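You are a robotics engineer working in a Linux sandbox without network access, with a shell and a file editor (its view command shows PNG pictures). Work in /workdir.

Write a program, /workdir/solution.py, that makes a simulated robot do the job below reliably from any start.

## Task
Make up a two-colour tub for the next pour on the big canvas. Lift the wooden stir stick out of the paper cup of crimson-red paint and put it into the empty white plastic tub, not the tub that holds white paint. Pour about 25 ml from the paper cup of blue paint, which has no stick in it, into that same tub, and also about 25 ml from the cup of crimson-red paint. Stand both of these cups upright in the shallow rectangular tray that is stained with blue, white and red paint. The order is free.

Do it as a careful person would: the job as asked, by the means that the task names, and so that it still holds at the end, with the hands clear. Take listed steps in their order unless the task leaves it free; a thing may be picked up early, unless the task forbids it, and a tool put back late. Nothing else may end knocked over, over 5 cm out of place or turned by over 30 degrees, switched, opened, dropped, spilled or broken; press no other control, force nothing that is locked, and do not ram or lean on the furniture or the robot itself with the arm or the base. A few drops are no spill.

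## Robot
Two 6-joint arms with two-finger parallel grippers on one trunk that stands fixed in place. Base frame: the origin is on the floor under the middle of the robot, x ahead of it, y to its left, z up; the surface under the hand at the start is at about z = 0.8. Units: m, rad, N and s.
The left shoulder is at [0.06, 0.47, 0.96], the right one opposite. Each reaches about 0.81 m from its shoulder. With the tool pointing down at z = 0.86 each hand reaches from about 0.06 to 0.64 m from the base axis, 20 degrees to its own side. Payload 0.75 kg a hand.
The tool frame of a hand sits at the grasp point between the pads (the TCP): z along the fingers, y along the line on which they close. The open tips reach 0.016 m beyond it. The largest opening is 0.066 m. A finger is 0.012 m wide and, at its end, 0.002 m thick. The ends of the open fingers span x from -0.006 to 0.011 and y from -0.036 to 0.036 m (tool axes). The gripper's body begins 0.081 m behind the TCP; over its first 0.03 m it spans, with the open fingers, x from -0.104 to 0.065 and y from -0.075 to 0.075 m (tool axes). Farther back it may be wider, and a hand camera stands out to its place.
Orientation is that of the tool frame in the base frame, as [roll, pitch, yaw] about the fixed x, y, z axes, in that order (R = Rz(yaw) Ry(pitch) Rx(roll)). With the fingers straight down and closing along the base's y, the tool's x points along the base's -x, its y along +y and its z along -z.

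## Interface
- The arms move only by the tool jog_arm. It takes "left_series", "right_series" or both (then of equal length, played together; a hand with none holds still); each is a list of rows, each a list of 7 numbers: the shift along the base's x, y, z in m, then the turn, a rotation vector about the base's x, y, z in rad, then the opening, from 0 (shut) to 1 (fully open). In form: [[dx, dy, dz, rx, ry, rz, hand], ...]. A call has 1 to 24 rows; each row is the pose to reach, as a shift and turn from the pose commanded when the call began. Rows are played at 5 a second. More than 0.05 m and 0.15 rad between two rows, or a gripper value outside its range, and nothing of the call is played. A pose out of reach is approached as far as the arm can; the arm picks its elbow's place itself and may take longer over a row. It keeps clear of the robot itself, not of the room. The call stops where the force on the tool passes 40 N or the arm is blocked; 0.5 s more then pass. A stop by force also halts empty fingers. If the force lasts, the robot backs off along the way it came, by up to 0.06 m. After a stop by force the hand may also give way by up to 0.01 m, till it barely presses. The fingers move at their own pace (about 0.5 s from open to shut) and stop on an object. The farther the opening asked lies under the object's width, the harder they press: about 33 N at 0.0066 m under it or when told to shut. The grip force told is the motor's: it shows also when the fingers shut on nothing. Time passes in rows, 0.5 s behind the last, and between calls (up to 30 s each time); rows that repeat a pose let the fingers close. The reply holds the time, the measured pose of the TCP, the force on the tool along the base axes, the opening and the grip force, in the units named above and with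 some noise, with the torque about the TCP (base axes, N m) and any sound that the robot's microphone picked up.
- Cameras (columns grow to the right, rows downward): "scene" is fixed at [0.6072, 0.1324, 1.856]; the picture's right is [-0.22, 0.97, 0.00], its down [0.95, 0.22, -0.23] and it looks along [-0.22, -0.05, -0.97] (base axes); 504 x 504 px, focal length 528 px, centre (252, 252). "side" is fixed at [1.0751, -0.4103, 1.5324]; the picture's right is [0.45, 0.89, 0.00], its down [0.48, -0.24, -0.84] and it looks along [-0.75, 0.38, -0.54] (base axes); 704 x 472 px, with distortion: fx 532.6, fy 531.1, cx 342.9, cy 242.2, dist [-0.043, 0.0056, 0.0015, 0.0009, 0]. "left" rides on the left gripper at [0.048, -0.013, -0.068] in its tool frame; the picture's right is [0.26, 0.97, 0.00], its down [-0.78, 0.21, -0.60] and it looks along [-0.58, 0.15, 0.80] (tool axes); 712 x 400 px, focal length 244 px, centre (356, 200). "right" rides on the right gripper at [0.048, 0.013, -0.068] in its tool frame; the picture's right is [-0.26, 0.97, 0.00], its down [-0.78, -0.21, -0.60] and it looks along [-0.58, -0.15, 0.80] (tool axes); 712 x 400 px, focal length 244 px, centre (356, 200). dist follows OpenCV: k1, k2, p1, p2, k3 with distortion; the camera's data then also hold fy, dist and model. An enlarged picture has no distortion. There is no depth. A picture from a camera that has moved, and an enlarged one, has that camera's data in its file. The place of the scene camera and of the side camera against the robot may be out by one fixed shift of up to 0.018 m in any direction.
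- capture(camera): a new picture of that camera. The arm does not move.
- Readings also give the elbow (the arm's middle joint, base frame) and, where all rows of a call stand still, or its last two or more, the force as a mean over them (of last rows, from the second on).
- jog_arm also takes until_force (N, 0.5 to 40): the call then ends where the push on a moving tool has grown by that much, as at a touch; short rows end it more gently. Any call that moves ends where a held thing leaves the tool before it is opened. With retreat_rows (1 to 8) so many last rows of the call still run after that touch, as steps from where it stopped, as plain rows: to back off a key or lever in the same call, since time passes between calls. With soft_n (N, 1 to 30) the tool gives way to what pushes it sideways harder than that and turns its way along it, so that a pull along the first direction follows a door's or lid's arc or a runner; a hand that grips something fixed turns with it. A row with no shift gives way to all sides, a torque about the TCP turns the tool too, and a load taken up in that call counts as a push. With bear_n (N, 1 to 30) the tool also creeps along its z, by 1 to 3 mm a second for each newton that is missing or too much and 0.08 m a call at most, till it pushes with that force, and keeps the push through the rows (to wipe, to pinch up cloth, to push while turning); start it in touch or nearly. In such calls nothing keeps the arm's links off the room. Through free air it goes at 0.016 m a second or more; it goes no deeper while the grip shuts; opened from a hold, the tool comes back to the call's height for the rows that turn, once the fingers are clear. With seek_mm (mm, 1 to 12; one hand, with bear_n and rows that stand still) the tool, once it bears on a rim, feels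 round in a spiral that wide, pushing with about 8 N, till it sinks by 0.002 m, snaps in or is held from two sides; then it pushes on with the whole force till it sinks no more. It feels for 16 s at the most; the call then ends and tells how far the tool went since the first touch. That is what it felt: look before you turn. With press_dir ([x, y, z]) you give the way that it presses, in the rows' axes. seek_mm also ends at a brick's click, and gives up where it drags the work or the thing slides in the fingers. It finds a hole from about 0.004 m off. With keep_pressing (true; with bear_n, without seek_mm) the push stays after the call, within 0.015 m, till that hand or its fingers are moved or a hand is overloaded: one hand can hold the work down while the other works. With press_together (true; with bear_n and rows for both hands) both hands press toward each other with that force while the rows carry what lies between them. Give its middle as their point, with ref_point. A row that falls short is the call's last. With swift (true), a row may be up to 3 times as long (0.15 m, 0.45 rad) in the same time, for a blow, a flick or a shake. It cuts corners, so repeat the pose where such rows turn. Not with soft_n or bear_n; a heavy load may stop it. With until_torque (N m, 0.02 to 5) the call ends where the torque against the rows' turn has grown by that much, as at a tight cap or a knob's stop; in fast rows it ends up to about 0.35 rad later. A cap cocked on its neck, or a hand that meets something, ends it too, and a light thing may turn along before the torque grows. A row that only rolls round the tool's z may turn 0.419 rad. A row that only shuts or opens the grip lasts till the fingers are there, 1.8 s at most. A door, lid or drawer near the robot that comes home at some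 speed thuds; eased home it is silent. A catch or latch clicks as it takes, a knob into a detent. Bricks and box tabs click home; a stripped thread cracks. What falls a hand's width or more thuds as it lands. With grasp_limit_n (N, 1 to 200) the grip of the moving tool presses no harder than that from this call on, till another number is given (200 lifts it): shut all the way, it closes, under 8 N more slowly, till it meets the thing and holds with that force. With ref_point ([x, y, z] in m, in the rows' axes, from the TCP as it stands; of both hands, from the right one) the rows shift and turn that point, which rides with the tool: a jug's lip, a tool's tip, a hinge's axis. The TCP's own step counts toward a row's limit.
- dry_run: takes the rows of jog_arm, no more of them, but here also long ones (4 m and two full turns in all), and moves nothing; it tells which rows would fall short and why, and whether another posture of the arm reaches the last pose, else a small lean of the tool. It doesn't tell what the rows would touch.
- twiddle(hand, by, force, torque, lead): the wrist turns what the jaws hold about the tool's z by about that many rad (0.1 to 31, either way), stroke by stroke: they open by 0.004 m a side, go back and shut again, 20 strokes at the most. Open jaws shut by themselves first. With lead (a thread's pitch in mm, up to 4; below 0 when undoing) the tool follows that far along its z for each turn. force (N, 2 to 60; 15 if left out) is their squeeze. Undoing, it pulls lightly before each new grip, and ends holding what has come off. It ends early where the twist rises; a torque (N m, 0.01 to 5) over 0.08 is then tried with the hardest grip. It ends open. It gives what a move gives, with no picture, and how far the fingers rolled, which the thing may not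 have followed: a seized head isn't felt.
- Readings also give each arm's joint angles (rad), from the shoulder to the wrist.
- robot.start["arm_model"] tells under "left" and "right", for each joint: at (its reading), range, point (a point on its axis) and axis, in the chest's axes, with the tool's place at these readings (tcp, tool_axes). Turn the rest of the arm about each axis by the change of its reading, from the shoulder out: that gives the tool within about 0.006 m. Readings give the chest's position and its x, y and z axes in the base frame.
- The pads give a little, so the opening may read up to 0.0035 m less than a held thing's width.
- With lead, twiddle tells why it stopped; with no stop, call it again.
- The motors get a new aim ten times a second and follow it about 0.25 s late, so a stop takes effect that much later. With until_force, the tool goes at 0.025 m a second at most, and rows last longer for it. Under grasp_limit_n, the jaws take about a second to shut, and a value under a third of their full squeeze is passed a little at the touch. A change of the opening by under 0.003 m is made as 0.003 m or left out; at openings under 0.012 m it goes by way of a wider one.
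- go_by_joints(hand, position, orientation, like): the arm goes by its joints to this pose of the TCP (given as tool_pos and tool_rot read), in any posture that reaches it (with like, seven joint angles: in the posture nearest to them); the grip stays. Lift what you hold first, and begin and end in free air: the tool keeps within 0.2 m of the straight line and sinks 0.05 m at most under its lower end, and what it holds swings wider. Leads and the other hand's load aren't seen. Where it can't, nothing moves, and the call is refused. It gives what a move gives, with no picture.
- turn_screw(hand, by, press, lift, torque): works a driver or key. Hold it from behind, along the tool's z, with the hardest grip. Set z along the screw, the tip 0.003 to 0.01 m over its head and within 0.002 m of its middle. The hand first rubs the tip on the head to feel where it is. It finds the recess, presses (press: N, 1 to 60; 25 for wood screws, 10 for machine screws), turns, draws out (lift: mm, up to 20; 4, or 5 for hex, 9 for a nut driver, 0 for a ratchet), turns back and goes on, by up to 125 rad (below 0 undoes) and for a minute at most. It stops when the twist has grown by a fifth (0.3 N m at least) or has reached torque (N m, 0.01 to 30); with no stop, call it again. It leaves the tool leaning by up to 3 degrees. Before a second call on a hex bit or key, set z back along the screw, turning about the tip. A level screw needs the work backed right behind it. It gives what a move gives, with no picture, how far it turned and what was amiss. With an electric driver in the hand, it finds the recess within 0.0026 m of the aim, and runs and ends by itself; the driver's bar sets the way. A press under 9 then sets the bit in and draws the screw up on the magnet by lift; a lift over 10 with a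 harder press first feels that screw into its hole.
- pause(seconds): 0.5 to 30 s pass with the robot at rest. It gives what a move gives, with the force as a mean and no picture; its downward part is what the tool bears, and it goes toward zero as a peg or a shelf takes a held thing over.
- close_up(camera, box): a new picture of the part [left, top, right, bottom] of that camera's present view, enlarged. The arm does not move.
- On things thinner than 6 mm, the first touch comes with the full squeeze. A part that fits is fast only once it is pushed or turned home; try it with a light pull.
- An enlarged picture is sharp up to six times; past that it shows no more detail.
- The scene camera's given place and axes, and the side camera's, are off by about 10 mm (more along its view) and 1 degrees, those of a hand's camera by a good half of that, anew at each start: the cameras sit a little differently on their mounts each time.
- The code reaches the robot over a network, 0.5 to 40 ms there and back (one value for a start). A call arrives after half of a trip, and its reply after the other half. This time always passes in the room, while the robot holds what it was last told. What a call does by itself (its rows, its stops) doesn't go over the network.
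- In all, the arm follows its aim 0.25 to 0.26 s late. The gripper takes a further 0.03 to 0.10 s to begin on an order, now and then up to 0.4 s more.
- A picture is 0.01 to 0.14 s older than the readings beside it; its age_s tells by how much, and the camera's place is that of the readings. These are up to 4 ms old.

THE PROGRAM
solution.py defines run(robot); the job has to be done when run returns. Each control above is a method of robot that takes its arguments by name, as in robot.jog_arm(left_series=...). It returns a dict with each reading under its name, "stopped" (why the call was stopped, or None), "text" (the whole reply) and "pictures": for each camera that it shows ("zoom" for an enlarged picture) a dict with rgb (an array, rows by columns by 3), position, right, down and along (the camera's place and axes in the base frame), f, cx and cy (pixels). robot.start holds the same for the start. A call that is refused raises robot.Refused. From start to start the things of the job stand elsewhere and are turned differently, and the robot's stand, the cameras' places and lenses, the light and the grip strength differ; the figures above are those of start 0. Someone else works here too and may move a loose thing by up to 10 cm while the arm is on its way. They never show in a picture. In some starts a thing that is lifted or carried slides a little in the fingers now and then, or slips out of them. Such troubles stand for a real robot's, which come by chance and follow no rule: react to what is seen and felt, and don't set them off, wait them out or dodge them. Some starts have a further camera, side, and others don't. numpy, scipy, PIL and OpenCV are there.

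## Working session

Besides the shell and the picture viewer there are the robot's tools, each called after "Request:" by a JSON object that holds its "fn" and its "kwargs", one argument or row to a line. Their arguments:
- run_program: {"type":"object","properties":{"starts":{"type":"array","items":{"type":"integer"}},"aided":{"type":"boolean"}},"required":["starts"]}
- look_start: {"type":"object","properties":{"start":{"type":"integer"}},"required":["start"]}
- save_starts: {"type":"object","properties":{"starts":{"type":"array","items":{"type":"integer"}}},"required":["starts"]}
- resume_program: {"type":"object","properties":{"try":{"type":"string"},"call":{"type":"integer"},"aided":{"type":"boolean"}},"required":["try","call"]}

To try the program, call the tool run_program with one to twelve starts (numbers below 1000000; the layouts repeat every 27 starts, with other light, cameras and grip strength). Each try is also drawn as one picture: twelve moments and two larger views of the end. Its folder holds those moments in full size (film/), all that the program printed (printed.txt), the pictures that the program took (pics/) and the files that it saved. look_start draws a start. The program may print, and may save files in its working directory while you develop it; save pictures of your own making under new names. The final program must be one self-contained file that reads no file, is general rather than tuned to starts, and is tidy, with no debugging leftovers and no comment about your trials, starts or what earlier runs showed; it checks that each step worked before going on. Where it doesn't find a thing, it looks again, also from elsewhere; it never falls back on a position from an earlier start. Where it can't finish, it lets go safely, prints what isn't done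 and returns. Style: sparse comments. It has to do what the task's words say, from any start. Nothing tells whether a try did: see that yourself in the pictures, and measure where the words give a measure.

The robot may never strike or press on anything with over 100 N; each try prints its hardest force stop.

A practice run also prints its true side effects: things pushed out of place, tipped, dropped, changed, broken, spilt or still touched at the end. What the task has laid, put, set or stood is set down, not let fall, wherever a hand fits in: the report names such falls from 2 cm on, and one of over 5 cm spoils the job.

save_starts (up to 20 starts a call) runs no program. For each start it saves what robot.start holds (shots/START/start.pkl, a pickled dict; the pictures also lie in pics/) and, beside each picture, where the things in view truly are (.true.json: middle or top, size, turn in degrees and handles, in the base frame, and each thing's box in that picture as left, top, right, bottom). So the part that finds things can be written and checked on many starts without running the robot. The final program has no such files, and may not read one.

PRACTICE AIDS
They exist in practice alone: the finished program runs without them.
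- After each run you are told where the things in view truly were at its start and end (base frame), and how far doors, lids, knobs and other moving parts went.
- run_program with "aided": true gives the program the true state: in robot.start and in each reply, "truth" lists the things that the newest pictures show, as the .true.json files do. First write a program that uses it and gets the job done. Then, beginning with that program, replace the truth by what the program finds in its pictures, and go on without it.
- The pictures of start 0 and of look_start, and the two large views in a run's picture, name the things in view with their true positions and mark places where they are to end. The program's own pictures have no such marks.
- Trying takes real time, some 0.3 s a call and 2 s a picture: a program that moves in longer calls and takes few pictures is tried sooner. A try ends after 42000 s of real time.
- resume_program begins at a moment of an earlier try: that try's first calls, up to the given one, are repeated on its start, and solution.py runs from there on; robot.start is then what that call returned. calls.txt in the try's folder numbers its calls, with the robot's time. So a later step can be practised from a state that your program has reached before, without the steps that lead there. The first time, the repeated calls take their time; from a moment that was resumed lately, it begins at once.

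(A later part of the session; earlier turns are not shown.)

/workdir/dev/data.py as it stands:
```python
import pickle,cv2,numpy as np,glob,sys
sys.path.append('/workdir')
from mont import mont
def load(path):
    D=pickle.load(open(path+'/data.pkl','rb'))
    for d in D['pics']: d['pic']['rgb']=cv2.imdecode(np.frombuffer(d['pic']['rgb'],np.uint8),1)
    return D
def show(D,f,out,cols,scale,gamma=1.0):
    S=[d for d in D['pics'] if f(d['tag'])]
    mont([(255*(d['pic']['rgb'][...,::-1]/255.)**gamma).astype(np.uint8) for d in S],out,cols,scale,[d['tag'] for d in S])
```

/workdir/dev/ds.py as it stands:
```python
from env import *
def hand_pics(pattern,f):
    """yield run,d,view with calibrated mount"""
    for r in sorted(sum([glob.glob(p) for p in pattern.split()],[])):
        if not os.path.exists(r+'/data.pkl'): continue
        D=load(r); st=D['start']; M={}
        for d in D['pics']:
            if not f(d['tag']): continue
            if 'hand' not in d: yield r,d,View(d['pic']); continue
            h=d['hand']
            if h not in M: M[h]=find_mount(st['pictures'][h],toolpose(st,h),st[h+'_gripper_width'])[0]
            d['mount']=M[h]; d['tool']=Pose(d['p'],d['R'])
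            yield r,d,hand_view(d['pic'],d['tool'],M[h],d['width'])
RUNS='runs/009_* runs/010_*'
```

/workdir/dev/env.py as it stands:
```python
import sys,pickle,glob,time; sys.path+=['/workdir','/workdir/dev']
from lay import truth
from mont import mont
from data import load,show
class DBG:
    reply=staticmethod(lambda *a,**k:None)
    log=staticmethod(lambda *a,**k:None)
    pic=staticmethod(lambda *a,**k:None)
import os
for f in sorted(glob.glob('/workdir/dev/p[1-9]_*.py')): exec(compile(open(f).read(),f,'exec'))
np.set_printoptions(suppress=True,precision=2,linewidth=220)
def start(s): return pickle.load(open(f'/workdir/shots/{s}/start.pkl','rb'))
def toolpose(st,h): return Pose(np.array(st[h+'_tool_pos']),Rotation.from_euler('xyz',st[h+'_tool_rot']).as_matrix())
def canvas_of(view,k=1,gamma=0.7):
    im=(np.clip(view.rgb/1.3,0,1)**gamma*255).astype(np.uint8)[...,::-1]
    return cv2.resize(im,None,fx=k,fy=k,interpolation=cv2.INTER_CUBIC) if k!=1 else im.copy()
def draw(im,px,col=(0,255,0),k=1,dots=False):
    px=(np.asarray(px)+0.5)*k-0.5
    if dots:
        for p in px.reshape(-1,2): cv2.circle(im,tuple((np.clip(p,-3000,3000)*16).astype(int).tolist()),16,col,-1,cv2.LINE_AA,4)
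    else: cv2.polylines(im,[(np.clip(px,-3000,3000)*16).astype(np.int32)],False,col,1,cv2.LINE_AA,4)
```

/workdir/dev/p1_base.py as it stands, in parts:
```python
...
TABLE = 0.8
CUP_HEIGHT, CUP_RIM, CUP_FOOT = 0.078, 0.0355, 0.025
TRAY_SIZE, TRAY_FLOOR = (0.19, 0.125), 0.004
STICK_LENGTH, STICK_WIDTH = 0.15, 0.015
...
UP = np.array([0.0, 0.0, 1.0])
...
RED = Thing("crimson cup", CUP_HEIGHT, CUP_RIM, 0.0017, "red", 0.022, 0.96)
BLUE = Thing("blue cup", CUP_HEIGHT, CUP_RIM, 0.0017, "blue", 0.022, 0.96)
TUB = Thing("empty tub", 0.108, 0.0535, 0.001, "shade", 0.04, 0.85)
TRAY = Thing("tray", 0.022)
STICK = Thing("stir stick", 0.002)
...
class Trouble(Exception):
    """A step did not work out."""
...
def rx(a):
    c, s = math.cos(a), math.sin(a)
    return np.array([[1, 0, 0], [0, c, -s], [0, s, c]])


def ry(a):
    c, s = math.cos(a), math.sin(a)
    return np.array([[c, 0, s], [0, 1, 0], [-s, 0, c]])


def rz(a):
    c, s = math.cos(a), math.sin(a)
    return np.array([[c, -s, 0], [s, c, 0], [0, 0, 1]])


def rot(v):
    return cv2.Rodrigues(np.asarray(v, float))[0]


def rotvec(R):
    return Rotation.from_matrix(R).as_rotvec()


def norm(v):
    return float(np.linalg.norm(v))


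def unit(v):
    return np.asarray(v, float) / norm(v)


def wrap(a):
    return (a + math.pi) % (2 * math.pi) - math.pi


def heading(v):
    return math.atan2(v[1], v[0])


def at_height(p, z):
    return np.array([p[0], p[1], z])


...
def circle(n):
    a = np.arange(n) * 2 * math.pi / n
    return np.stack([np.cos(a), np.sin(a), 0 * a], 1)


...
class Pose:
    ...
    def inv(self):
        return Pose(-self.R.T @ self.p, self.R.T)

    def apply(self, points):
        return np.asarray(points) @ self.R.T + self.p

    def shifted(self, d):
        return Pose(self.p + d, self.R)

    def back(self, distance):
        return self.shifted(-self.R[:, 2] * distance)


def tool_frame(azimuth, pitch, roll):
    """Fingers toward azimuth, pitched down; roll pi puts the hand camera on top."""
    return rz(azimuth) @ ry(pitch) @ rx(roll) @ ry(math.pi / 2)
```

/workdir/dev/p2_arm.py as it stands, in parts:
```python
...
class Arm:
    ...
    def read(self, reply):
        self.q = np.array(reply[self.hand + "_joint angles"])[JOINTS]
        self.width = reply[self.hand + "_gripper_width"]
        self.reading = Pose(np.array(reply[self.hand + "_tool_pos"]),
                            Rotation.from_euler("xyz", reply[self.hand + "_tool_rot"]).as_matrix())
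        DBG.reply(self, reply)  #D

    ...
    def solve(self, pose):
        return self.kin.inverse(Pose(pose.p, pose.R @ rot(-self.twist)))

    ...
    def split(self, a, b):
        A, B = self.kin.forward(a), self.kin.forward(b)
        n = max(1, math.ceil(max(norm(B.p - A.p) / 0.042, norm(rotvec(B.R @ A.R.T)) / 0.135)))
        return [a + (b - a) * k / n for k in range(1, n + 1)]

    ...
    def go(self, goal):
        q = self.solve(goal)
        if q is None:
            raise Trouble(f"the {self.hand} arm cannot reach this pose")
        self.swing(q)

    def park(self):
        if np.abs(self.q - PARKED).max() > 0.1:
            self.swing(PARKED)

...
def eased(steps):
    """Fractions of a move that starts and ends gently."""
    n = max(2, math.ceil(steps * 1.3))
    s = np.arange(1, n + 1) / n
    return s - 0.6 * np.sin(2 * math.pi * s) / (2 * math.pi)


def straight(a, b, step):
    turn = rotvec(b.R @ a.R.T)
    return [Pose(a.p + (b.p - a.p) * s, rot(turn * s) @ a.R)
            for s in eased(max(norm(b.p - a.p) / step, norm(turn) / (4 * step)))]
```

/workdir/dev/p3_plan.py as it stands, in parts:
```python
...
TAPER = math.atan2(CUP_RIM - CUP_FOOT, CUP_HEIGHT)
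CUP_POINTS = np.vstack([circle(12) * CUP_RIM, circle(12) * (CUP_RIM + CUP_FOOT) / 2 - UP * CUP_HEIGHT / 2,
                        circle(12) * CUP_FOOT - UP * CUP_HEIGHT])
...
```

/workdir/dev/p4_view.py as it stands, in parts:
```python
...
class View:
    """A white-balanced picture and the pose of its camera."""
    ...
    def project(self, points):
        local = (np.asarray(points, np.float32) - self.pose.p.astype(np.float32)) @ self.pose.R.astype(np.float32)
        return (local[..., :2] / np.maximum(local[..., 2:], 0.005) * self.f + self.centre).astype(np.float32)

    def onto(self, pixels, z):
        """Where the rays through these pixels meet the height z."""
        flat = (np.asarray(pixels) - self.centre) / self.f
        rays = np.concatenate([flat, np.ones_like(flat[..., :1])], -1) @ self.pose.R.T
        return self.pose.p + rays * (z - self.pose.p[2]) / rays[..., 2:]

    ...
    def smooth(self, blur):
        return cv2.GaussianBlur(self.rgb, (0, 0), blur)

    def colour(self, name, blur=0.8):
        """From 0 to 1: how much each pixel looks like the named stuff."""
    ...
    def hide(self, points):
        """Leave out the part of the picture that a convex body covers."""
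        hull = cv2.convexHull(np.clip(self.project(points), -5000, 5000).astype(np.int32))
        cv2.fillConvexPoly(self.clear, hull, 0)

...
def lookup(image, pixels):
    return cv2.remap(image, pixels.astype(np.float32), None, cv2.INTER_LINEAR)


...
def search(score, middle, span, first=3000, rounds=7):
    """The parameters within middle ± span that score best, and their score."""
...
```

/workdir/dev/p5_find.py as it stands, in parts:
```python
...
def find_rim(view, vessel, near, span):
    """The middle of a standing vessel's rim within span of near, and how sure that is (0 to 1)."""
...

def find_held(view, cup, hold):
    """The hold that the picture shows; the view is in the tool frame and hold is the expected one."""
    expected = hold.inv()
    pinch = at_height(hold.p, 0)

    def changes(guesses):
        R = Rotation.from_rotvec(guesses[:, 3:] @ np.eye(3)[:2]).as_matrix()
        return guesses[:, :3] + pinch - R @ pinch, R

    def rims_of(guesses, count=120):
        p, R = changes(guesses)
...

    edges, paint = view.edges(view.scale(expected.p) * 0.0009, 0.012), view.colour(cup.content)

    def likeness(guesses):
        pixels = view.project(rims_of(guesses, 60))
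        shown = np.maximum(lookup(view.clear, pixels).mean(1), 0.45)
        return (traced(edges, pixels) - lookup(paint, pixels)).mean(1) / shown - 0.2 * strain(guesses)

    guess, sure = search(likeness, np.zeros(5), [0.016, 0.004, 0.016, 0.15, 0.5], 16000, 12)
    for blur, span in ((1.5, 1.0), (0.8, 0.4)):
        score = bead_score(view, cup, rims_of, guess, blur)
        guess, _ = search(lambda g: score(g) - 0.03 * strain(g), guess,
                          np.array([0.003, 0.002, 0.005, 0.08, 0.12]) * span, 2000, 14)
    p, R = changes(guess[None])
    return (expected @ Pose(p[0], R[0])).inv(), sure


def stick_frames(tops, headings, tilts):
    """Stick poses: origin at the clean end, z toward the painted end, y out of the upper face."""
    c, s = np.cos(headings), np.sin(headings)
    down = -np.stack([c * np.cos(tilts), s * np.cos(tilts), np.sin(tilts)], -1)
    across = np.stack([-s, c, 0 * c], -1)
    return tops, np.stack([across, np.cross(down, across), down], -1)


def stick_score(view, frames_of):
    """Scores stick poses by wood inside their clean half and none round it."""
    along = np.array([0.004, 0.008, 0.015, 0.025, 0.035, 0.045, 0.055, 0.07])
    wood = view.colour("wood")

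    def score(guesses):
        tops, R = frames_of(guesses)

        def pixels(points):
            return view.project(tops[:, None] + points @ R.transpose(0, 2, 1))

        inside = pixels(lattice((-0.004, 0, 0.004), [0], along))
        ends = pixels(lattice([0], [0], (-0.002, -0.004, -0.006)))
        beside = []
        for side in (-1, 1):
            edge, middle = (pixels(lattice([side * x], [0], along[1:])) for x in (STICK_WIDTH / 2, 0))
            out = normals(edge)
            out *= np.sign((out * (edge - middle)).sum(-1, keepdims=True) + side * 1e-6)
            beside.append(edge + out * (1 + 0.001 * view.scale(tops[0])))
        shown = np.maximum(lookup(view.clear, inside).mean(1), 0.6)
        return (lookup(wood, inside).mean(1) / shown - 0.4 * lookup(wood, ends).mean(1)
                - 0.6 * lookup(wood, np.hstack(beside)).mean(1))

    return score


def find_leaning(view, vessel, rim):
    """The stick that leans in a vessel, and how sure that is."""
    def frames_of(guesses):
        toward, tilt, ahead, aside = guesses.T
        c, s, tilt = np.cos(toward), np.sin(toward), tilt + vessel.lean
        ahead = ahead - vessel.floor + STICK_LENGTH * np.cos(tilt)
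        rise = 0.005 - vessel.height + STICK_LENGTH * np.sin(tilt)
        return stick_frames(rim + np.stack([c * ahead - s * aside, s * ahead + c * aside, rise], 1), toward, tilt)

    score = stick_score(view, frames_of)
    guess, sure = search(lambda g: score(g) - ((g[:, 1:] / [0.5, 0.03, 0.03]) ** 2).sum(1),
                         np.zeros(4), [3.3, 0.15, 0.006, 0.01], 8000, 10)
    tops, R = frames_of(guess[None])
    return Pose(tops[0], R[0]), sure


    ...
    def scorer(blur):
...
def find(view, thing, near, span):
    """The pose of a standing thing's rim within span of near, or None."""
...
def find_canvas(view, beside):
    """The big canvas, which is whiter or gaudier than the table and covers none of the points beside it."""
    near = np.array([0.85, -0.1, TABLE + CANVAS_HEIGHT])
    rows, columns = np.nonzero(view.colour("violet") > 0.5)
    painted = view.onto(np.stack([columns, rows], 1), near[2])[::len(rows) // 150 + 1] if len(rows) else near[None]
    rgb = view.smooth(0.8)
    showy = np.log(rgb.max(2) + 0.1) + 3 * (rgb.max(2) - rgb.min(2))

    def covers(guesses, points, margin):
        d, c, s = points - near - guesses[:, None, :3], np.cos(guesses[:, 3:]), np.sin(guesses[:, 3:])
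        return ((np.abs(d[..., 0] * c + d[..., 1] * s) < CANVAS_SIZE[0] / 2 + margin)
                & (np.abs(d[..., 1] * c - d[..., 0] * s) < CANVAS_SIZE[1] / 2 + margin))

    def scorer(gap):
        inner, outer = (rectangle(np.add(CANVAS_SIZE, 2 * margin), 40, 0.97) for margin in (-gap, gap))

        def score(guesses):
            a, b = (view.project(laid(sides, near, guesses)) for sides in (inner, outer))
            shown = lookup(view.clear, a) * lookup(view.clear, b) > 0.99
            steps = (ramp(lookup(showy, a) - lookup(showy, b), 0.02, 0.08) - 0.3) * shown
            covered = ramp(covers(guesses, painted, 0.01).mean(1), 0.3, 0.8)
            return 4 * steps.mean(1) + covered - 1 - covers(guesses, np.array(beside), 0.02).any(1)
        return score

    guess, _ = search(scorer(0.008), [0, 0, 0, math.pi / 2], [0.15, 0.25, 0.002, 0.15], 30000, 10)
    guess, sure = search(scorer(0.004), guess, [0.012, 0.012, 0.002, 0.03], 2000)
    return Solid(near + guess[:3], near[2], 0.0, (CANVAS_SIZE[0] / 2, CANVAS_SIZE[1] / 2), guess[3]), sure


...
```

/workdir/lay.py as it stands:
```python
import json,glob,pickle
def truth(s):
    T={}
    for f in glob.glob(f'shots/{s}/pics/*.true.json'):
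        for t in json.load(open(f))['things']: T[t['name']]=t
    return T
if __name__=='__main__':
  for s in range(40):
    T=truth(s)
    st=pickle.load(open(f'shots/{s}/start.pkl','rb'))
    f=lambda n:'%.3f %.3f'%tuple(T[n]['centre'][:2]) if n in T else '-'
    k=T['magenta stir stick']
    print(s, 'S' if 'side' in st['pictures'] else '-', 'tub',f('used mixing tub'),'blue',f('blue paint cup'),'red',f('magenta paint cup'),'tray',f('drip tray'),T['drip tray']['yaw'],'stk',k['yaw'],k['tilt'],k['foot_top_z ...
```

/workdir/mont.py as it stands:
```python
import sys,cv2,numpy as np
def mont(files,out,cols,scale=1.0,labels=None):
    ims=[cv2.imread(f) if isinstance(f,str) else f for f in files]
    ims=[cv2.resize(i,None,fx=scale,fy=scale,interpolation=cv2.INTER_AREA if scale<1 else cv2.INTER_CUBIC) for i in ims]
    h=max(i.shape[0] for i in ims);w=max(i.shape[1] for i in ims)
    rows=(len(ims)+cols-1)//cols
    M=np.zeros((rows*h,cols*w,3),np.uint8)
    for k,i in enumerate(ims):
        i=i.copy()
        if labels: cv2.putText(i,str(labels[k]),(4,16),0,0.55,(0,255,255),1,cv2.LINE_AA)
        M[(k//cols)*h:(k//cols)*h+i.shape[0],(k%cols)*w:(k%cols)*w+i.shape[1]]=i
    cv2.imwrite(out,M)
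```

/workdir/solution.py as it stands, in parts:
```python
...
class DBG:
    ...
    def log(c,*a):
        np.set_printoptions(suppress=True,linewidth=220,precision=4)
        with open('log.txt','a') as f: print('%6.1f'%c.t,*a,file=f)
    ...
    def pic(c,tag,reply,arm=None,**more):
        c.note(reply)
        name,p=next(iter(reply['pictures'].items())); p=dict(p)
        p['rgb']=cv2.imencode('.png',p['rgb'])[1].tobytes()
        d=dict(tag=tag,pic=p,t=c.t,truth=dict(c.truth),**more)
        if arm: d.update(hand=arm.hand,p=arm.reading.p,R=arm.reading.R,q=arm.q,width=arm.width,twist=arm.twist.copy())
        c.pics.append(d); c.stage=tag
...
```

View /workdir/m1.png

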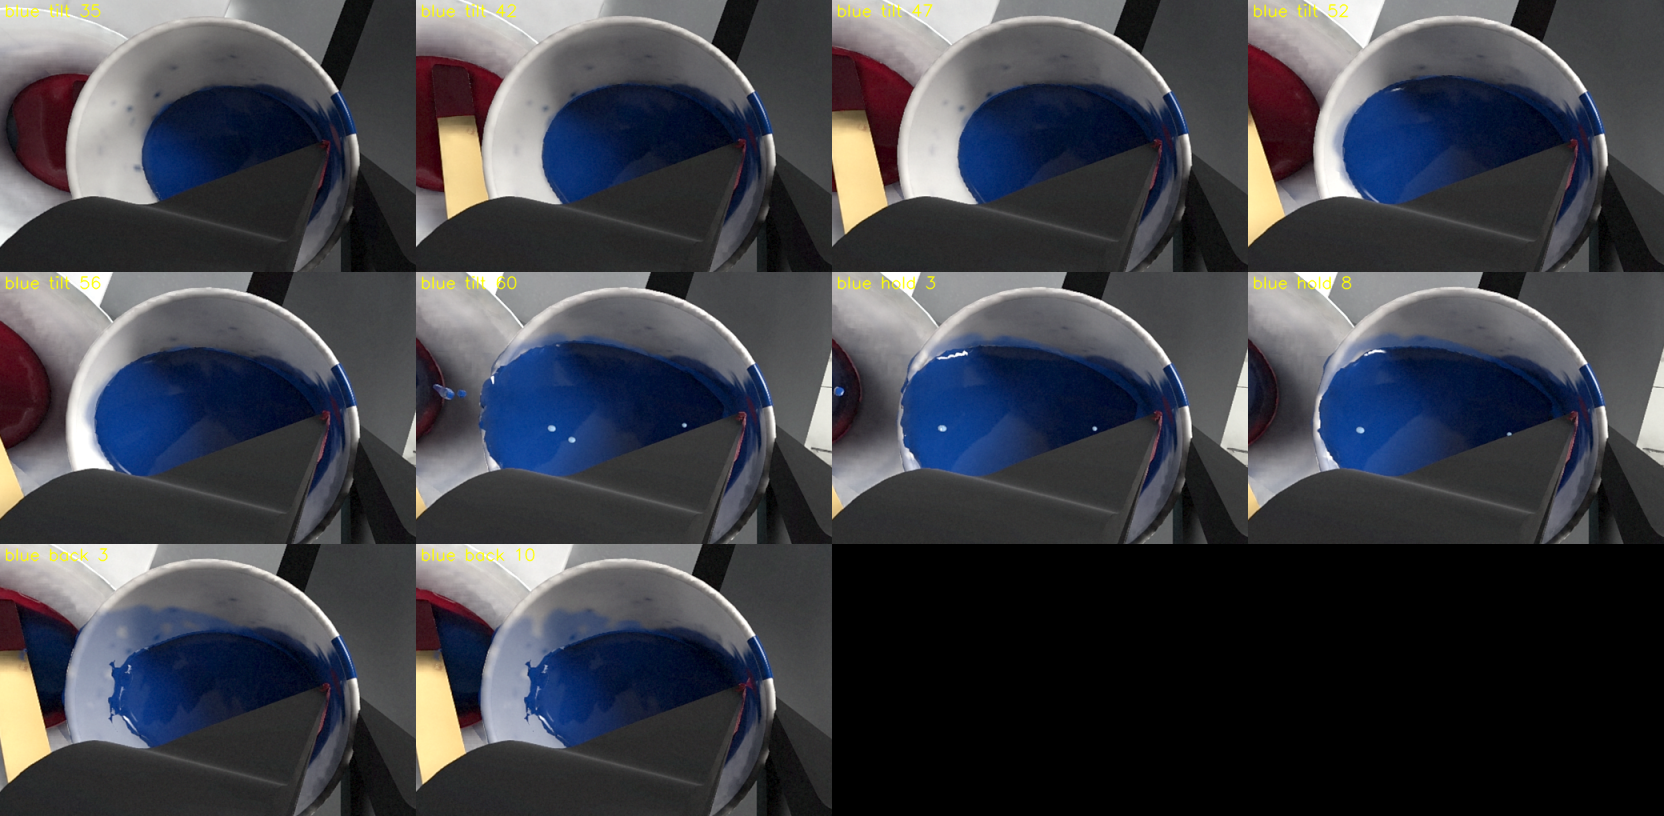

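```bash
cd /workdir
cat > dev/a.py <<'E'
from ds import *
def oldhold(side,pitch): return Pose(np.array([0.003,-side*0.030,-0.011]),rx(side*TAPER)@tool_frame(0,pitch,math.pi))
ims=[];lab=[]
for r,d,v in hand_pics('runs/010_*',lambda t:'tiltfull' in t or t.endswith('tub look') and t[0]!='s'):
    k=d['tag'].split()[0]; V=dict(red=RED,blue=BLUE)[k]
    P=v.pose; v.pose=d['mount']
    h,sure=find_held(v,V,oldhold(1,np.radians(62))); v.pose=P
    v.hide((d['tool']@h.inv()).apply(CUP_POINTS*[1.08,1.08,1]))
    c=at_height(d['truth']['used mixing tub']['centre'],.908)
    p,s=find_rim(v,TUB,c+[.01,.01,0],0.035)
    _,s2=find_rim(v,TUB,c+[.06,-.04,0],0.035)
    print(r[-6:],d['tag'],'%.2f (off %.2f)'%(s,s2),((p-c)*1000).round(),((v.onto(v.project(p),.908)-c)*1000).round()[:2])
    if d['tag'][-2:]=='47':
        im=canvas_of(v); im[v.clear<.5]//=2; draw(im,v.project(p+circle(60)*.053),dots=True); ims.append(im[:300,:500])
mont(ims,'m1.png',4,0.8)
E
python dev/a.py
```

```text
start1 red tub look 0.85 (off 0.33) [-1.  1. 11.] [-4. -5.]
start1 red tiltfull 35 0.24 (off 0.17) [ -3. -16. -10.] [ -4. -15.]
start1 red tiltfull 47 0.25 (off 0.11) [-26. -18. -18.] [-23. -17.]
start1 blue tub look 0.88 (off 0.28) [-3.  1.  9.] [-5. -4.]
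start1 blue tiltfull 35 0.38 (off 0.11) [  1. -13.  -0.] [  1. -13.]
start1 blue tiltfull 47 0.30 (off 0.13) [-26. -16. -20.] [-24. -16.]
start3 red tub look 0.83 (off 0.13) [ -6.  11. -12.] [-2. 16.]
start3 red tiltfull 35 0.42 (off 0.16) [ 3.  1. -9.] [2. 1.]
start3 red tiltfull 47 0.37 (off 0.21) [  2.  -0. -12.] [ 2. -0.]
start3 blue tub look 0.88 (off 0.02) [ -2.  11. -10.] [ 1. 14.]
start3 blue tiltfull 35 0.51 (off 0.18) [  4.  -1. -21.] [ 2. -2.]
start3 blue tiltfull 47 0.42 (off 0.15) [-21.  -3. -27.] [-17.  -4.]
start5 red tub look 0.74 (off 0.04) [ -3.   5. -12.] [ 3. 12.]
start5 red tiltfull 35 0.27 (off 0.10) [-1.  1. -1.] [-1.  1.]
start5 red tiltfull 47 0.29 (off 0.18) [  1.  -6. -20.] [ 1. -4.]
start5 blue tub look 0.85 (off 0.18) [ 2.  3. -9.] [4. 7.]
start5 blue tiltfull 35 0.33 (off 0.15) [-20.  -1. -37.] [-20.  -2.]
start5 blue tiltfull 47 0.27 (off 0.17) [-20.  -6. -20.] [-18.  -6.]
start6 red tub look 0.80 (off 0.10) [ 1. -4. 19.] [ -5. -14.]
start6 red tiltfull 35 0.71 (off 0.16) [-6. -2.  7.] [-6. -2.]
start6 red tiltfull 47 0.62 (off 0.14) [-26.  -8. -21.] [-22.  -8.]
```

View /workdir/m1.png

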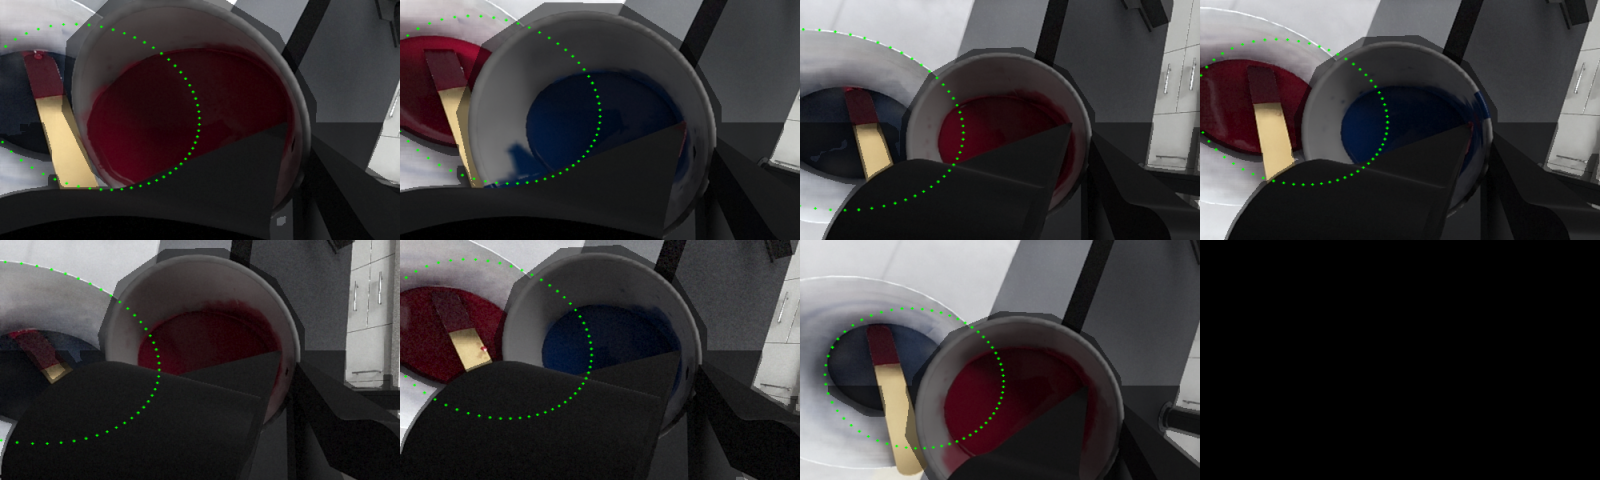

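```bash
cd /workdir; python - <<'E'
s=open('dev/p5_find.py').read()
s=s.replace('''def find_held(view, cup, hold):
    """The hold that the picture shows; the view is in the tool frame and hold is the expected one."""
''','''def tub_is_at(view, rim):
    """Whether the tub's dark floor, ringed by its white wall, shows under this rim."""
    floor = at_height(rim, TABLE + 0.005)
    shade = view.colour("shade")
    inside = np.vstack([circle(n) * r for n, r in ((8, 0.012), (16, 0.024), (32, 0.036))])
    wall = circle(48) * 0.049 + UP * 0.01

    def score(guesses):
        middles = floor + np.pad(guesses, ((0, 0), (0, 1)))[:, None]
        dark = [view.at(shade, middles + points).mean(1) / np.maximum(view.at(view.clear, middles + points).mean(1), 0.2)
                for points in (inside, wall)]
        return dark[0] - dark[1] - (guesses ** 2).sum(1) / 0.15 ** 2

    shift, sure = search(score, np.zeros(2), [0.05, 0.05], 1500, 4)
    DBG.log("floor", shift, round(sure, 2))  #D
    return sure > 0.25 and norm(shift) < 0.025


def find_held(view, cup, hold, roll=0.15):
    """The hold that the picture shows; the view is in the tool frame and hold is the expected one.

    The pads fix the cup's roll against them, so once known it need not be sought again.
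    """
''')
s=s.replace('[0.016, 0.004, 0.016, 0.15, 0.5]','[0.016, 0.004, 0.016, roll, 0.5]').replace('[0.003, 0.002, 0.005, 0.08, 0.12]','[0.003, 0.002, 0.005, roll / 2, 0.12]')
open('dev/p5_find.py','w').write(s)
E
cat > dev/p3_plan.py <<'E'

# ---------------------------------------------------------------- planning

HOVER = TABLE + 0.215
PINCH_OPENING = 0.45
TAPER = math.atan2(CUP_RIM - CUP_FOOT, CUP_HEIGHT)


def lattice(xs, ys, zs):
    return np.array([(x, y, z) for x in xs for y in ys for z in zs])


CUP_POINTS = np.vstack([circle(12) * CUP_RIM, circle(12) * (CUP_RIM + CUP_FOOT) / 2 - UP * CUP_HEIGHT / 2,
                        circle(12) * CUP_FOOT - UP * CUP_HEIGHT])
STICK_POINTS = lattice((-STICK_WIDTH / 2, STICK_WIDTH / 2), [0], np.linspace(0, STICK_LENGTH, 8))
BODY_POINTS = np.vstack([
    lattice((-0.022, 0.025), np.linspace(-0.075, 0.075, 7), (-0.078, -0.11)),
    lattice((-0.106, -0.083, -0.06), (-0.022, 0.022), (-0.095, -0.135)),
    lattice((0.04, 0.065), (-0.025, 0.025), (-0.065, -0.09)),
    lattice((-0.035, 0.035), (-0.035, 0.035), (-0.14, -0.17, -0.2, -0.23))])


def hand_points(opening):
    sections = ((0.016, -0.006, 0.011, 0.003), (-0.005, -0.011, 0.015, 0.012),
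                (-0.03, -0.018, 0.021, 0.024), (-0.055, -0.024, 0.026, 0.033))
    fingers = [(x, s * (opening * 0.033 + y), z) for z, x0, x1, thick in sections
               for x in (x0, x1) for y in (0, thick) for s in (-1, 1)]
    return np.vstack([BODY_POINTS, fingers])


def laden_points(load, hold):
    return np.vstack([hand_points(0.1), hold.inv().apply(STICK_POINTS if load is STICK else CUP_POINTS)])


@dataclass
class Solid:
    """An upright cylinder, or with half-sizes a box, that stands on the table."""
    centre: np.ndarray
    top: float
    radius: float = 0.0
    half: tuple = (0.0, 0.0)
    yaw: float = 0.0

    def distance(self, points):
        d = np.abs((points[:, :2] - self.centre[:2]) @ rz(self.yaw)[:2, :2]) - self.half
        flat = np.linalg.norm(np.maximum(d, 0), axis=1) + np.minimum(d.max(1), 0) - self.radius
        over = points[:, 2] - self.top
        return np.hypot(np.maximum(flat, 0), np.maximum(over, 0)) + np.minimum(np.maximum(flat, over), 0)


def clearance(poses, points, solids):
    swept = np.vstack([pose.apply(points) for pose in poses])
    return min(float(solid.distance(swept).min()) for solid in solids)


def merit(arm, poses, points, solids):
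    """Over 0 where all poses can be reached without touching anything; 1 where that is easy."""
    ease = 1.0
    for pose in poses:
        ease = min(ease, arm.ease(pose))
        if ease < 0:
            return -1.0
    return min(0.3 + 0.7 * ease, (clearance(poses, points, solids) - 0.006) / 0.025)


def best(options):
    """The (score, choice) with the highest score."""
    return max(options, key=lambda option: option[0], default=(-1.0, None))


def bearing(arm, p):
    return heading(p - arm.kin.shoulder)


def best_azimuth(arm, p, rate):
    """The way for the fingers to point at p; all keep the wrist's roll on one side of its stop."""
    options = []
    for turn in np.radians(np.arange(10, 131, 8)):
        azimuth = bearing(arm, p) - arm.side * turn
        options.append((rate(azimuth) - 0.05 * abs(turn - 0.5), azimuth))
    return best(options)


def raised(arm, pose, z):
    """The pose at height z, drawn toward the shoulder as far as the reach demands."""
    inward = unit(at_height(arm.kin.shoulder - pose.back(arm.kin.hand).p, 0))
    for pull in np.arange(0, 0.2, 0.005):
        goal = Pose(at_height(pose.p, z) + inward * pull, pose.R)
        q = arm.solve(goal)
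        if q is not None and q[2] - arm.kin.bend > 0.62:
            return goal
    return Pose(at_height(pose.p, z), pose.R)


def vantage(arm, R, target, z, aside):
    """A pose at height z whose camera sees the target ahead of the fingers and to one side."""
    ray, camera = R @ [-0.15, aside * arm.side, 1], R @ arm.mount.p
    return raised(arm, Pose(target - ray * (target[2] - z - camera[2]) / ray[2] - camera, R), z)


def sweep(arm, a, b, step=0.02):
    """Poses from a to b round the shoulder, turning about the vertical so that a cup stays upright."""
    origin = at_height(arm.kin.shoulder, 0)
    polar = []
    for pose in (a, b):
        wrist = pose.back(arm.kin.hand).p - origin
        polar.append(np.array([heading(wrist), norm(wrist[:2]), wrist[2],
                               wrap(heading(pose.R[:, 2]) - heading(wrist))]))
    change = polar[1] - polar[0]
    yaw = change[0] + change[3]
    rest = rotvec((rz(yaw) @ a.R).T @ b.R)
    poses = []
    for s in eased(max(norm(b.p - a.p) / step, abs(yaw) / (4 * step), norm(rest) / (4 * step))):
        azimuth, radius, z, _ = polar[0] + change * s
        R = rz(yaw * s) @ a.R @ rot(rest * s)
        poses.append(Pose(origin + rz(azimuth) @ [radius, 0, z] + R[:, 2] * arm.kin.hand, R))
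    return poses


def route(arm, goal, solids):
    """Poses that take the load up as far as the things in the way demand, across, and down to goal."""
    start, points = arm.pose, laden_points(arm.load, arm.hold)
    for z in np.arange(min(start.p[2], goal.p[2]), TABLE + 0.36, 0.015):
        a, b = (raised(arm, pose, z) if pose.p[2] < z - 0.004 else pose for pose in (start, goal))
        across = sweep(arm, a, b)
        if clearance(across, points, solids) > min(0.025, clearance([goal], points, solids) - 0.003):
            return ([] if a is start else straight(start, a, 0.012)) + across + (
                [] if b is goal else straight(b, goal, 0.012))
    raise Trouble(f"there is no free way for the {arm.load.name}")


def pinch_hold(arm, pitch):
    """The tool in the cup's frame (origin amid the rim, x the way the fingers point).

    The finger reaches only so deep that it spans a short chord of the curved wall, amid the wall's
    nearest part; across a long chord the squeeze would twist the cup out of true.
    """
    c, s, slope = math.cos(pitch), math.sin(pitch), math.tan(pitch - 0.23)
    depth = min(0.027, (0.033 - 0.012 * s) * slope - 0.006 * c)
    ahead = (depth + 0.006 * c) / slope / 2
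    R = tool_frame(0, pitch, math.pi)
    tcp = np.array([ahead, 0, -depth]) - R @ [0.0025, 0, 0.016]
    return Pose(np.array([0, -arm.side * 0.0325, 0]), rx(arm.side * TAPER)) @ Pose(tcp, R)


def plan_stand(arm, hold, rim, solids):
    """The azimuth for taking up or setting down a cup whose rim's middle is at rim."""
    hand, laden = hand_points(PINCH_OPENING), laden_points(RED, hold)

    def rate(azimuth):
        low = Pose(rim, rz(azimuth)) @ hold
        lifted = low.shifted(UP * 0.04)
        score = merit(arm, [low, lifted, low.back(0.045)], hand, solids)
        if score > 0:
            score = min(score, 0.5 + merit(arm, straight(lifted, raised(arm, low, HOVER), 0.06), laden, solids))
        return score

    return best_azimuth(arm, rim, rate)


def plan_pinch(arm, rim, solids, pitches):
    """The hold and the grasp for a standing cup, preferring the first of the pitches."""
    options = []
    for pitch in pitches:
        hold = pinch_hold(arm, math.radians(pitch))
        score, azimuth = plan_stand(arm, hold, rim, solids)
        options.append((min(score, 0.7) - 0.015 * abs(pitch - pitches[0]), (hold, azimuth)))
        if score > 0.7:
            break
    return best(options)


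def pour_pose(arm, tub, azimuth, tilt):
    """The tool's pose with the cup tilted and its lip over the middle of the tub, as low as is safe."""
    R = rz(azimuth) @ rx(-arm.side * tilt)
    lip = np.array([0, arm.side * CUP_RIM, 0])
    drop = -((CUP_POINTS - lip) @ R.T)[:, 2].min()
    return Pose(tub + UP * (0.028 + drop) - R @ lip, R) @ arm.hold


def plan_pour(arm, tub, solids):
    tilts = np.radians([0, 20, 40, 60, 80])
    return best_azimuth(arm, tub, lambda azimuth: merit(
        arm, [pour_pose(arm, tub, azimuth, tilt) for tilt in tilts], hand_points(0.1), solids))


def plan_stick_grasp(arm, stick, solids):
    """A hold on the faces of a leaning stick, near its clean end."""
    options = []
    for slant in np.radians([0, 15, -15, 30, -30, 45, -45]):
        for roll in (0, math.pi):
            hold = Pose(UP * 0.012, ry(slant) @ rz(roll))
            grasp = stick @ hold
            poses = [grasp, grasp.back(0.04), grasp.shifted(UP * 0.05), raised(arm, grasp, HOVER + 0.03)]
            options.append((merit(arm, poses, hand_points(PINCH_OPENING), solids) - abs(slant), hold))
    return best(options)


def plan_stick_drop(arm, tub, solids):
    """The tool's pose with the stick on the tub's floor, steep enough for the fingers to clear the rim."""
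    options = []
    for turn in np.radians(np.arange(-120, 121, 15)):
        toward, tilt = bearing(arm, tub) + math.pi + turn, math.radians(64)
        R = stick_axes(toward, tilt)
        foot = at_height(tub, TABLE + 0.006) - rz(toward)[:, 0] * 0.02
        pose = Pose(foot - R[:, 2] * STICK_LENGTH, R) @ arm.hold
        score = merit(arm, [pose, pose.shifted(UP * 0.135), pose.back(0.05)], hand_points(0.3), solids)
        options.append((score - 0.2 * abs(turn), pose))
    return best(options)


def stick_axes(toward, tilt):
    """Axes of a stick whose clean end rises toward a heading: z to the painted end, y out of a face."""
    c, s = np.cos(toward), np.sin(toward)
    down = -np.stack([c * np.cos(tilt), s * np.cos(tilt), np.sin(tilt)], -1)
    across = np.stack([-s, c, 0 * c], -1)
    return np.stack([across, np.cross(down, across), down], -1)

E
python - <<'E'
s=open('/workdir/dev/p5_find.py').read()
s=s[:s.index('def stick_frames')]+s[s.index('def stick_score'):]
s=s.replace("return stick_frames(rim + np.stack([c * ahead - s * aside, s * ahead + c * aside, rise], 1), toward, tilt)","return rim + np.stack([c * ahead - s * aside, s * ahead + c * aside, rise], 1), stick_axes(toward, tilt)")
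s=s.replace('''    """The stick that leans in a vessel, and how sure that is."""''','''    """The pose of the stick that leans in a vessel (origin at its clean end), or None."""''')
s=s.replace('''    return Pose(tops[0], R[0]), sure
''','''    DBG.log("leaning", vessel.name, tops[0], np.degrees(guess[0]).round(), round(sure, 2))  #D
    return Pose(tops[0], R[0]) if sure > 0.6 else None


def stick_in_hand(view, hold):
    """Whether the stick shows between the fingers; the view is in the tool frame."""
    stick = hold.inv()

    def frames_of(guesses):
        R = Rotation.from_rotvec(guesses[:, :3]).as_matrix() @ stick.R
        return R[..., 2] * 0.025 + guesses[:, 3:], R

    _, sure = search(stick_score(view, frames_of, False), np.zeros(6), [0.08, 0.4, 0.08, 0.008, 0.003, 0.005], 3000)
    DBG.log("in hand", round(sure, 2))  #D
    return sure > 0.5
''')
s=s.replace("def stick_score(view, frames_of):","def stick_score(view, frames_of, ended=True):").replace("- 0.4 * lookup(wood, ends).mean(1)","- 0.4 * ended * lookup(wood, ends).mean(1)")
open('/workdir/dev/p5_find.py','w').write(s)
E
cat > dev/p6_room.py <<'E'

# ---------------------------------------------------------------- the table

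STANDING = (RED, BLUE, TUB, TRAY)
WORK_AREA = np.array([0.53, 0.05, TABLE]), (0.28, 0.42)


class Room:
    """Where the things stand, as last seen: for each the pose of its rim."""

    def __init__(self, robot):
        self.robot = robot
        self.shift = np.zeros(3)
        self.at = {}
        self.stick_in = RED
        self.overview = self.canvas = None

    def view(self, camera="scene", around=None):
        if around is None:
            reply = self.robot.capture(camera=camera)
        else:
            box = View(self.robot.start["pictures"][camera]).box(around - self.shift)
            reply = self.robot.close_up(camera=camera, box=box)
        DBG.pic(DBG.tag + " " + camera, reply)  #D
        view = View(next(iter(reply["pictures"].values())))
        if camera == "scene":
            view.pose = view.pose.shifted(self.shift)
        return view

    def close_up(self, thing, size):
        return self.view(around=self.at[thing].p + lattice((-size, size), (-size, size), (-0.05, 0.05)))

    def seek(self, view, thing, near, span):
        """Look for a thing, and note its place if it shows."""
        z = TABLE + thing.height
        pose = find(view, thing, at_height(near, z), span)
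        if pose:
            self.at[thing] = Pose(view.onto(view.project(pose.p), z), pose.R)
        return pose

    def survey(self, arms=()):
        """Find everything: from above, and what is hidden there from the side or from these arms' hands."""
        self.overview = self.view()
        missing = [thing for thing in STANDING if thing not in (arm.load for arm in arms)
                   and not self.seek(self.overview, thing, *WORK_AREA)]
        if missing and "side" in self.robot.start["pictures"]:
            view = self.view("side")
            missing = [thing for thing in missing if not self.seek(view, thing, *WORK_AREA)]
        for arm in arms if missing and not any(arm.load for arm in arms) else ():
            places = [self.at[thing].p for thing in missing if thing in self.at]
            for place in places + list(lattice((0.38, 0.52, 0.66), arm.side * np.array([0.26, 0.08]), [TABLE + 0.06])):
                pose = vantage(arm, tool_frame(bearing(arm, place) - arm.side * 0.5, 1.1, math.pi), place, 1.1, 0)
                if missing and arm.ease(pose) > 0:
                    arm.go(pose)
                    view = arm.view()
                    missing = [thing for thing in missing if not self.seek(view, thing, place, 0.14)]
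            arm.park()
        if missing:
            raise Trouble("cannot find the " + " or the ".join(thing.name for thing in missing))
        if self.canvas is None:
            self.canvas = find_canvas(self.overview, [pose.p for pose in self.at.values()])
        DBG.survey(self)  #D

    def calibrate(self, arm):
        """Match what the hand sees with what the scene camera sees: the hand's twist, that camera's shift."""
        seen = []
        for target, aside in ((TUB, 0.45), (TUB, -0.45), (TRAY, -0.45), (TRAY, 0.45)):
            place = self.at[target].p
            R = tool_frame(bearing(arm, place) - arm.side * 0.5, 1.1, math.pi)
            pose = vantage(arm, R, place, TABLE + 0.27, aside)
            if arm.ease(pose) < 0:
                continue
            arm.go(pose)
            view = arm.view()
            for thing, known in self.at.items():
                found = view.at(view.clear, known.p[None, None]) > 0.5 and find(view, thing, known.p, 0.09)
                if found:
                    seen.append((arm.reading, arm.pose.inv().apply(found.p), known.p))
        if len(seen) < 3:
            raise Trouble("the hand camera does not show what the scene camera shows")

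        def misfit(x):
            gaps = [reading.apply(rot(x[:3]) @ local) - known - [*x[3:], 0] for reading, local, known in seen]
            return np.concatenate([np.ravel(gaps) / 0.006, x / [0.04, 0.04, 0.15, 0.05, 0.05]])

        x = least_squares(misfit, np.zeros(5), loss="soft_l1", x_scale=0.01).x
        x = least_squares(misfit, x, loss="cauchy", x_scale=0.01).x
        DBG.log("calibrated", np.degrees(x[:3]), x[3:], (misfit(x)[:-5].reshape(-1, 3) * 6).round().tolist())  #D
        arm.twist = x[:3]
        self.shift += [*x[3:], 0]
        self.canvas.centre[:2] += x[3:]

    def solids(self, *but):
        """What the hand and its load keep clear of; a low slab stands for the table and its clutter."""
        solids = [self.canvas]
        for thing in (RED, BLUE, TUB):
            if thing not in but:
                top = max(thing.height, 0.128 if thing is RED else 0.12) if thing is self.stick_in else thing.height
                reach = 0.066 if thing is self.stick_in else thing.radius
                solids.append(Solid(self.at[thing].p, TABLE + top, reach))
        return solids

    def in_tray(self, cup):
        inside = np.abs(self.at[TRAY].inv().apply(self.at[cup].p))[:2]
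        return bool(np.all(inside < np.array(TRAY_SIZE) / 2 - CUP_FOOT + 0.002))

    def slot(self, arm, cup):
        """The roomiest place for a cup in the tray's own frame; the first cup takes the far end."""
        tray, other = self.at[TRAY], BLUE if cup is RED else RED
        places = lattice(np.linspace(-0.06, 0.06, 25), np.linspace(-0.02, 0.02, 11), [0])
        places[:, 2] = TRAY_FLOOR + CUP_HEIGHT - TRAY.height - 0.001
        neighbour = tray.inv().apply(self.at[other].p) if self.in_tray(other) else -places
        walls = (np.array(TRAY_SIZE) / 2 - 0.004 - CUP_FOOT - np.abs(places[:, :2])).min(1)
        gap = np.linalg.norm((places - neighbour)[:, :2], axis=1) - 2 * CUP_RIM
        far = np.linalg.norm(tray.apply(places) - arm.kin.shoulder, axis=1)
        return places[np.argmax(np.minimum(walls, gap) + 0.01 * far)]

    def vacant(self):
        """Places with bare table all round, as the rim's middle of a cup standing there."""
        rgb = self.overview.smooth(0.8)
        light = np.log(rgb.mean(2) + 0.05)
        relief = cv2.morphologyEx(light, cv2.MORPH_GRADIENT, np.ones((3, 3), np.uint8))
        bare = ((rgb.max(2) < 1.25 * rgb.min(2)) & (rgb.min(2) > 0.4) & (relief < 0.2)).astype(np.float32)
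        places = lattice(np.arange(0.3, 0.7, 0.015), np.arange(-0.3, 0.45, 0.015), [TABLE])
        foot = np.vstack([circle(int(r * 1200) + 1) * r for r in np.arange(0, 0.045, 0.005)])
        tray = Solid(self.at[TRAY].p, TABLE + 1, 0.0, tuple(np.array(TRAY_SIZE) / 2), heading(self.at[TRAY].R[:, 0]))
        free = self.overview.at(bare, places[:, None] + foot).mean(1) > 0.985
        for solid in self.solids() + [tray]:
            free &= solid.distance(places) > CUP_RIM + 0.025
        return places[free] + UP * CUP_HEIGHT

E
cat > dev/a.py <<'E'
from env import *
class R:
    def __init__(s,st): s.start=st
    def capture(s,camera): return dict(pictures={camera:s.start['pictures'][camera]})
DBG.tag='';DBG.survey=lambda r:None
ims=[]
for s in (0,2,5,6,8,11,14,21,26,29,33,38):
    room=Room(R(start(s))); room.survey()
    im=canvas_of(room.overview); draw(im,room.overview.project(room.vacant()-UP*CUP_HEIGHT),(0,160,0),dots=True); ims.append(im)
mont(ims,'m1.png',4,0.8)
E
python dev/a.py
```

```text
Traceback (most recent call last):
  File "/workdir/dev/a.py", line 9, in <module>
    im=canvas_of(room.overview); draw(im,room.overview.project(room.vacant()-UP*CUP_HEIGHT),(0,160,0),dots=True); ims.append(im)
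                                                               ~~~~~~~~~~~^^
  File "/workdir/dev/p6_room.py", line 129, in vacant
    free &= solid.distance(places) > CUP_RIM + 0.025
            ^^^^^^^^^^^^^^
AttributeError: 'tuple' object has no attribute 'distance'
```

View /workdir/m1.png

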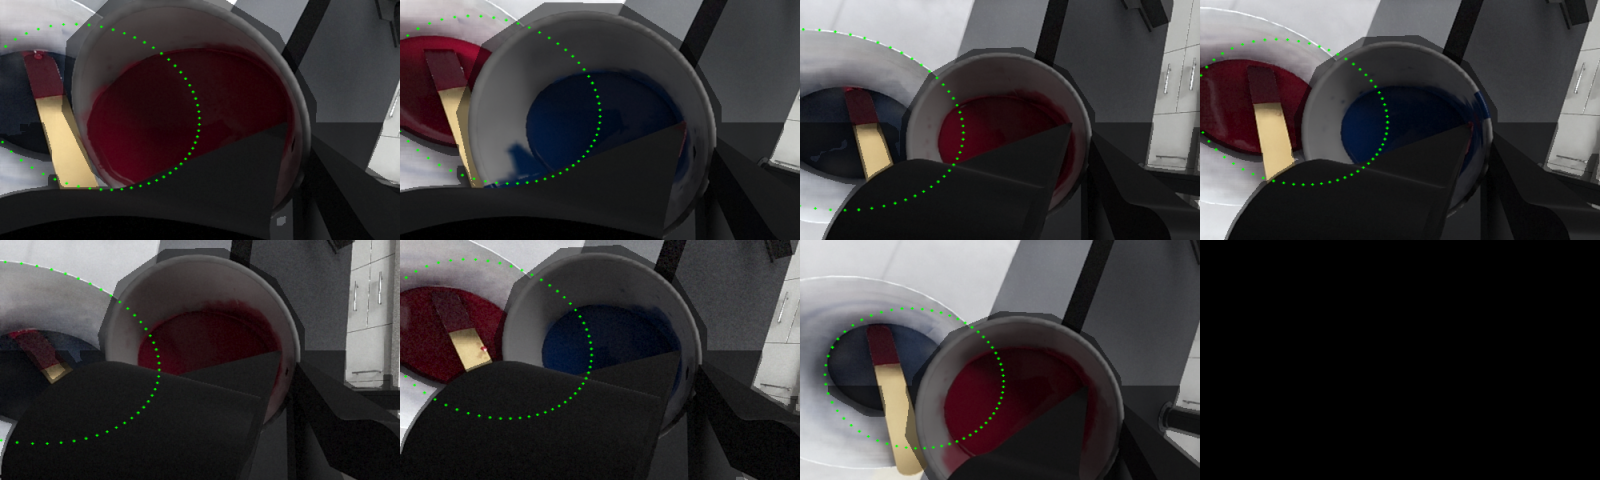

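```bash
cd /workdir; python - <<'E'
s=open('/workdir/dev/p5_find.py').read()
s=s.replace("guess, sure = search(scorer(0.004), guess, [0.012","guess, _ = search(scorer(0.004), guess, [0.012").replace("CANVAS_SIZE[1] / 2), guess[3]), sure","CANVAS_SIZE[1] / 2), guess[3])")
open('/workdir/dev/p5_find.py','w').write(s)
E
python dev/a.py && echo ok
```

```text
ok
```

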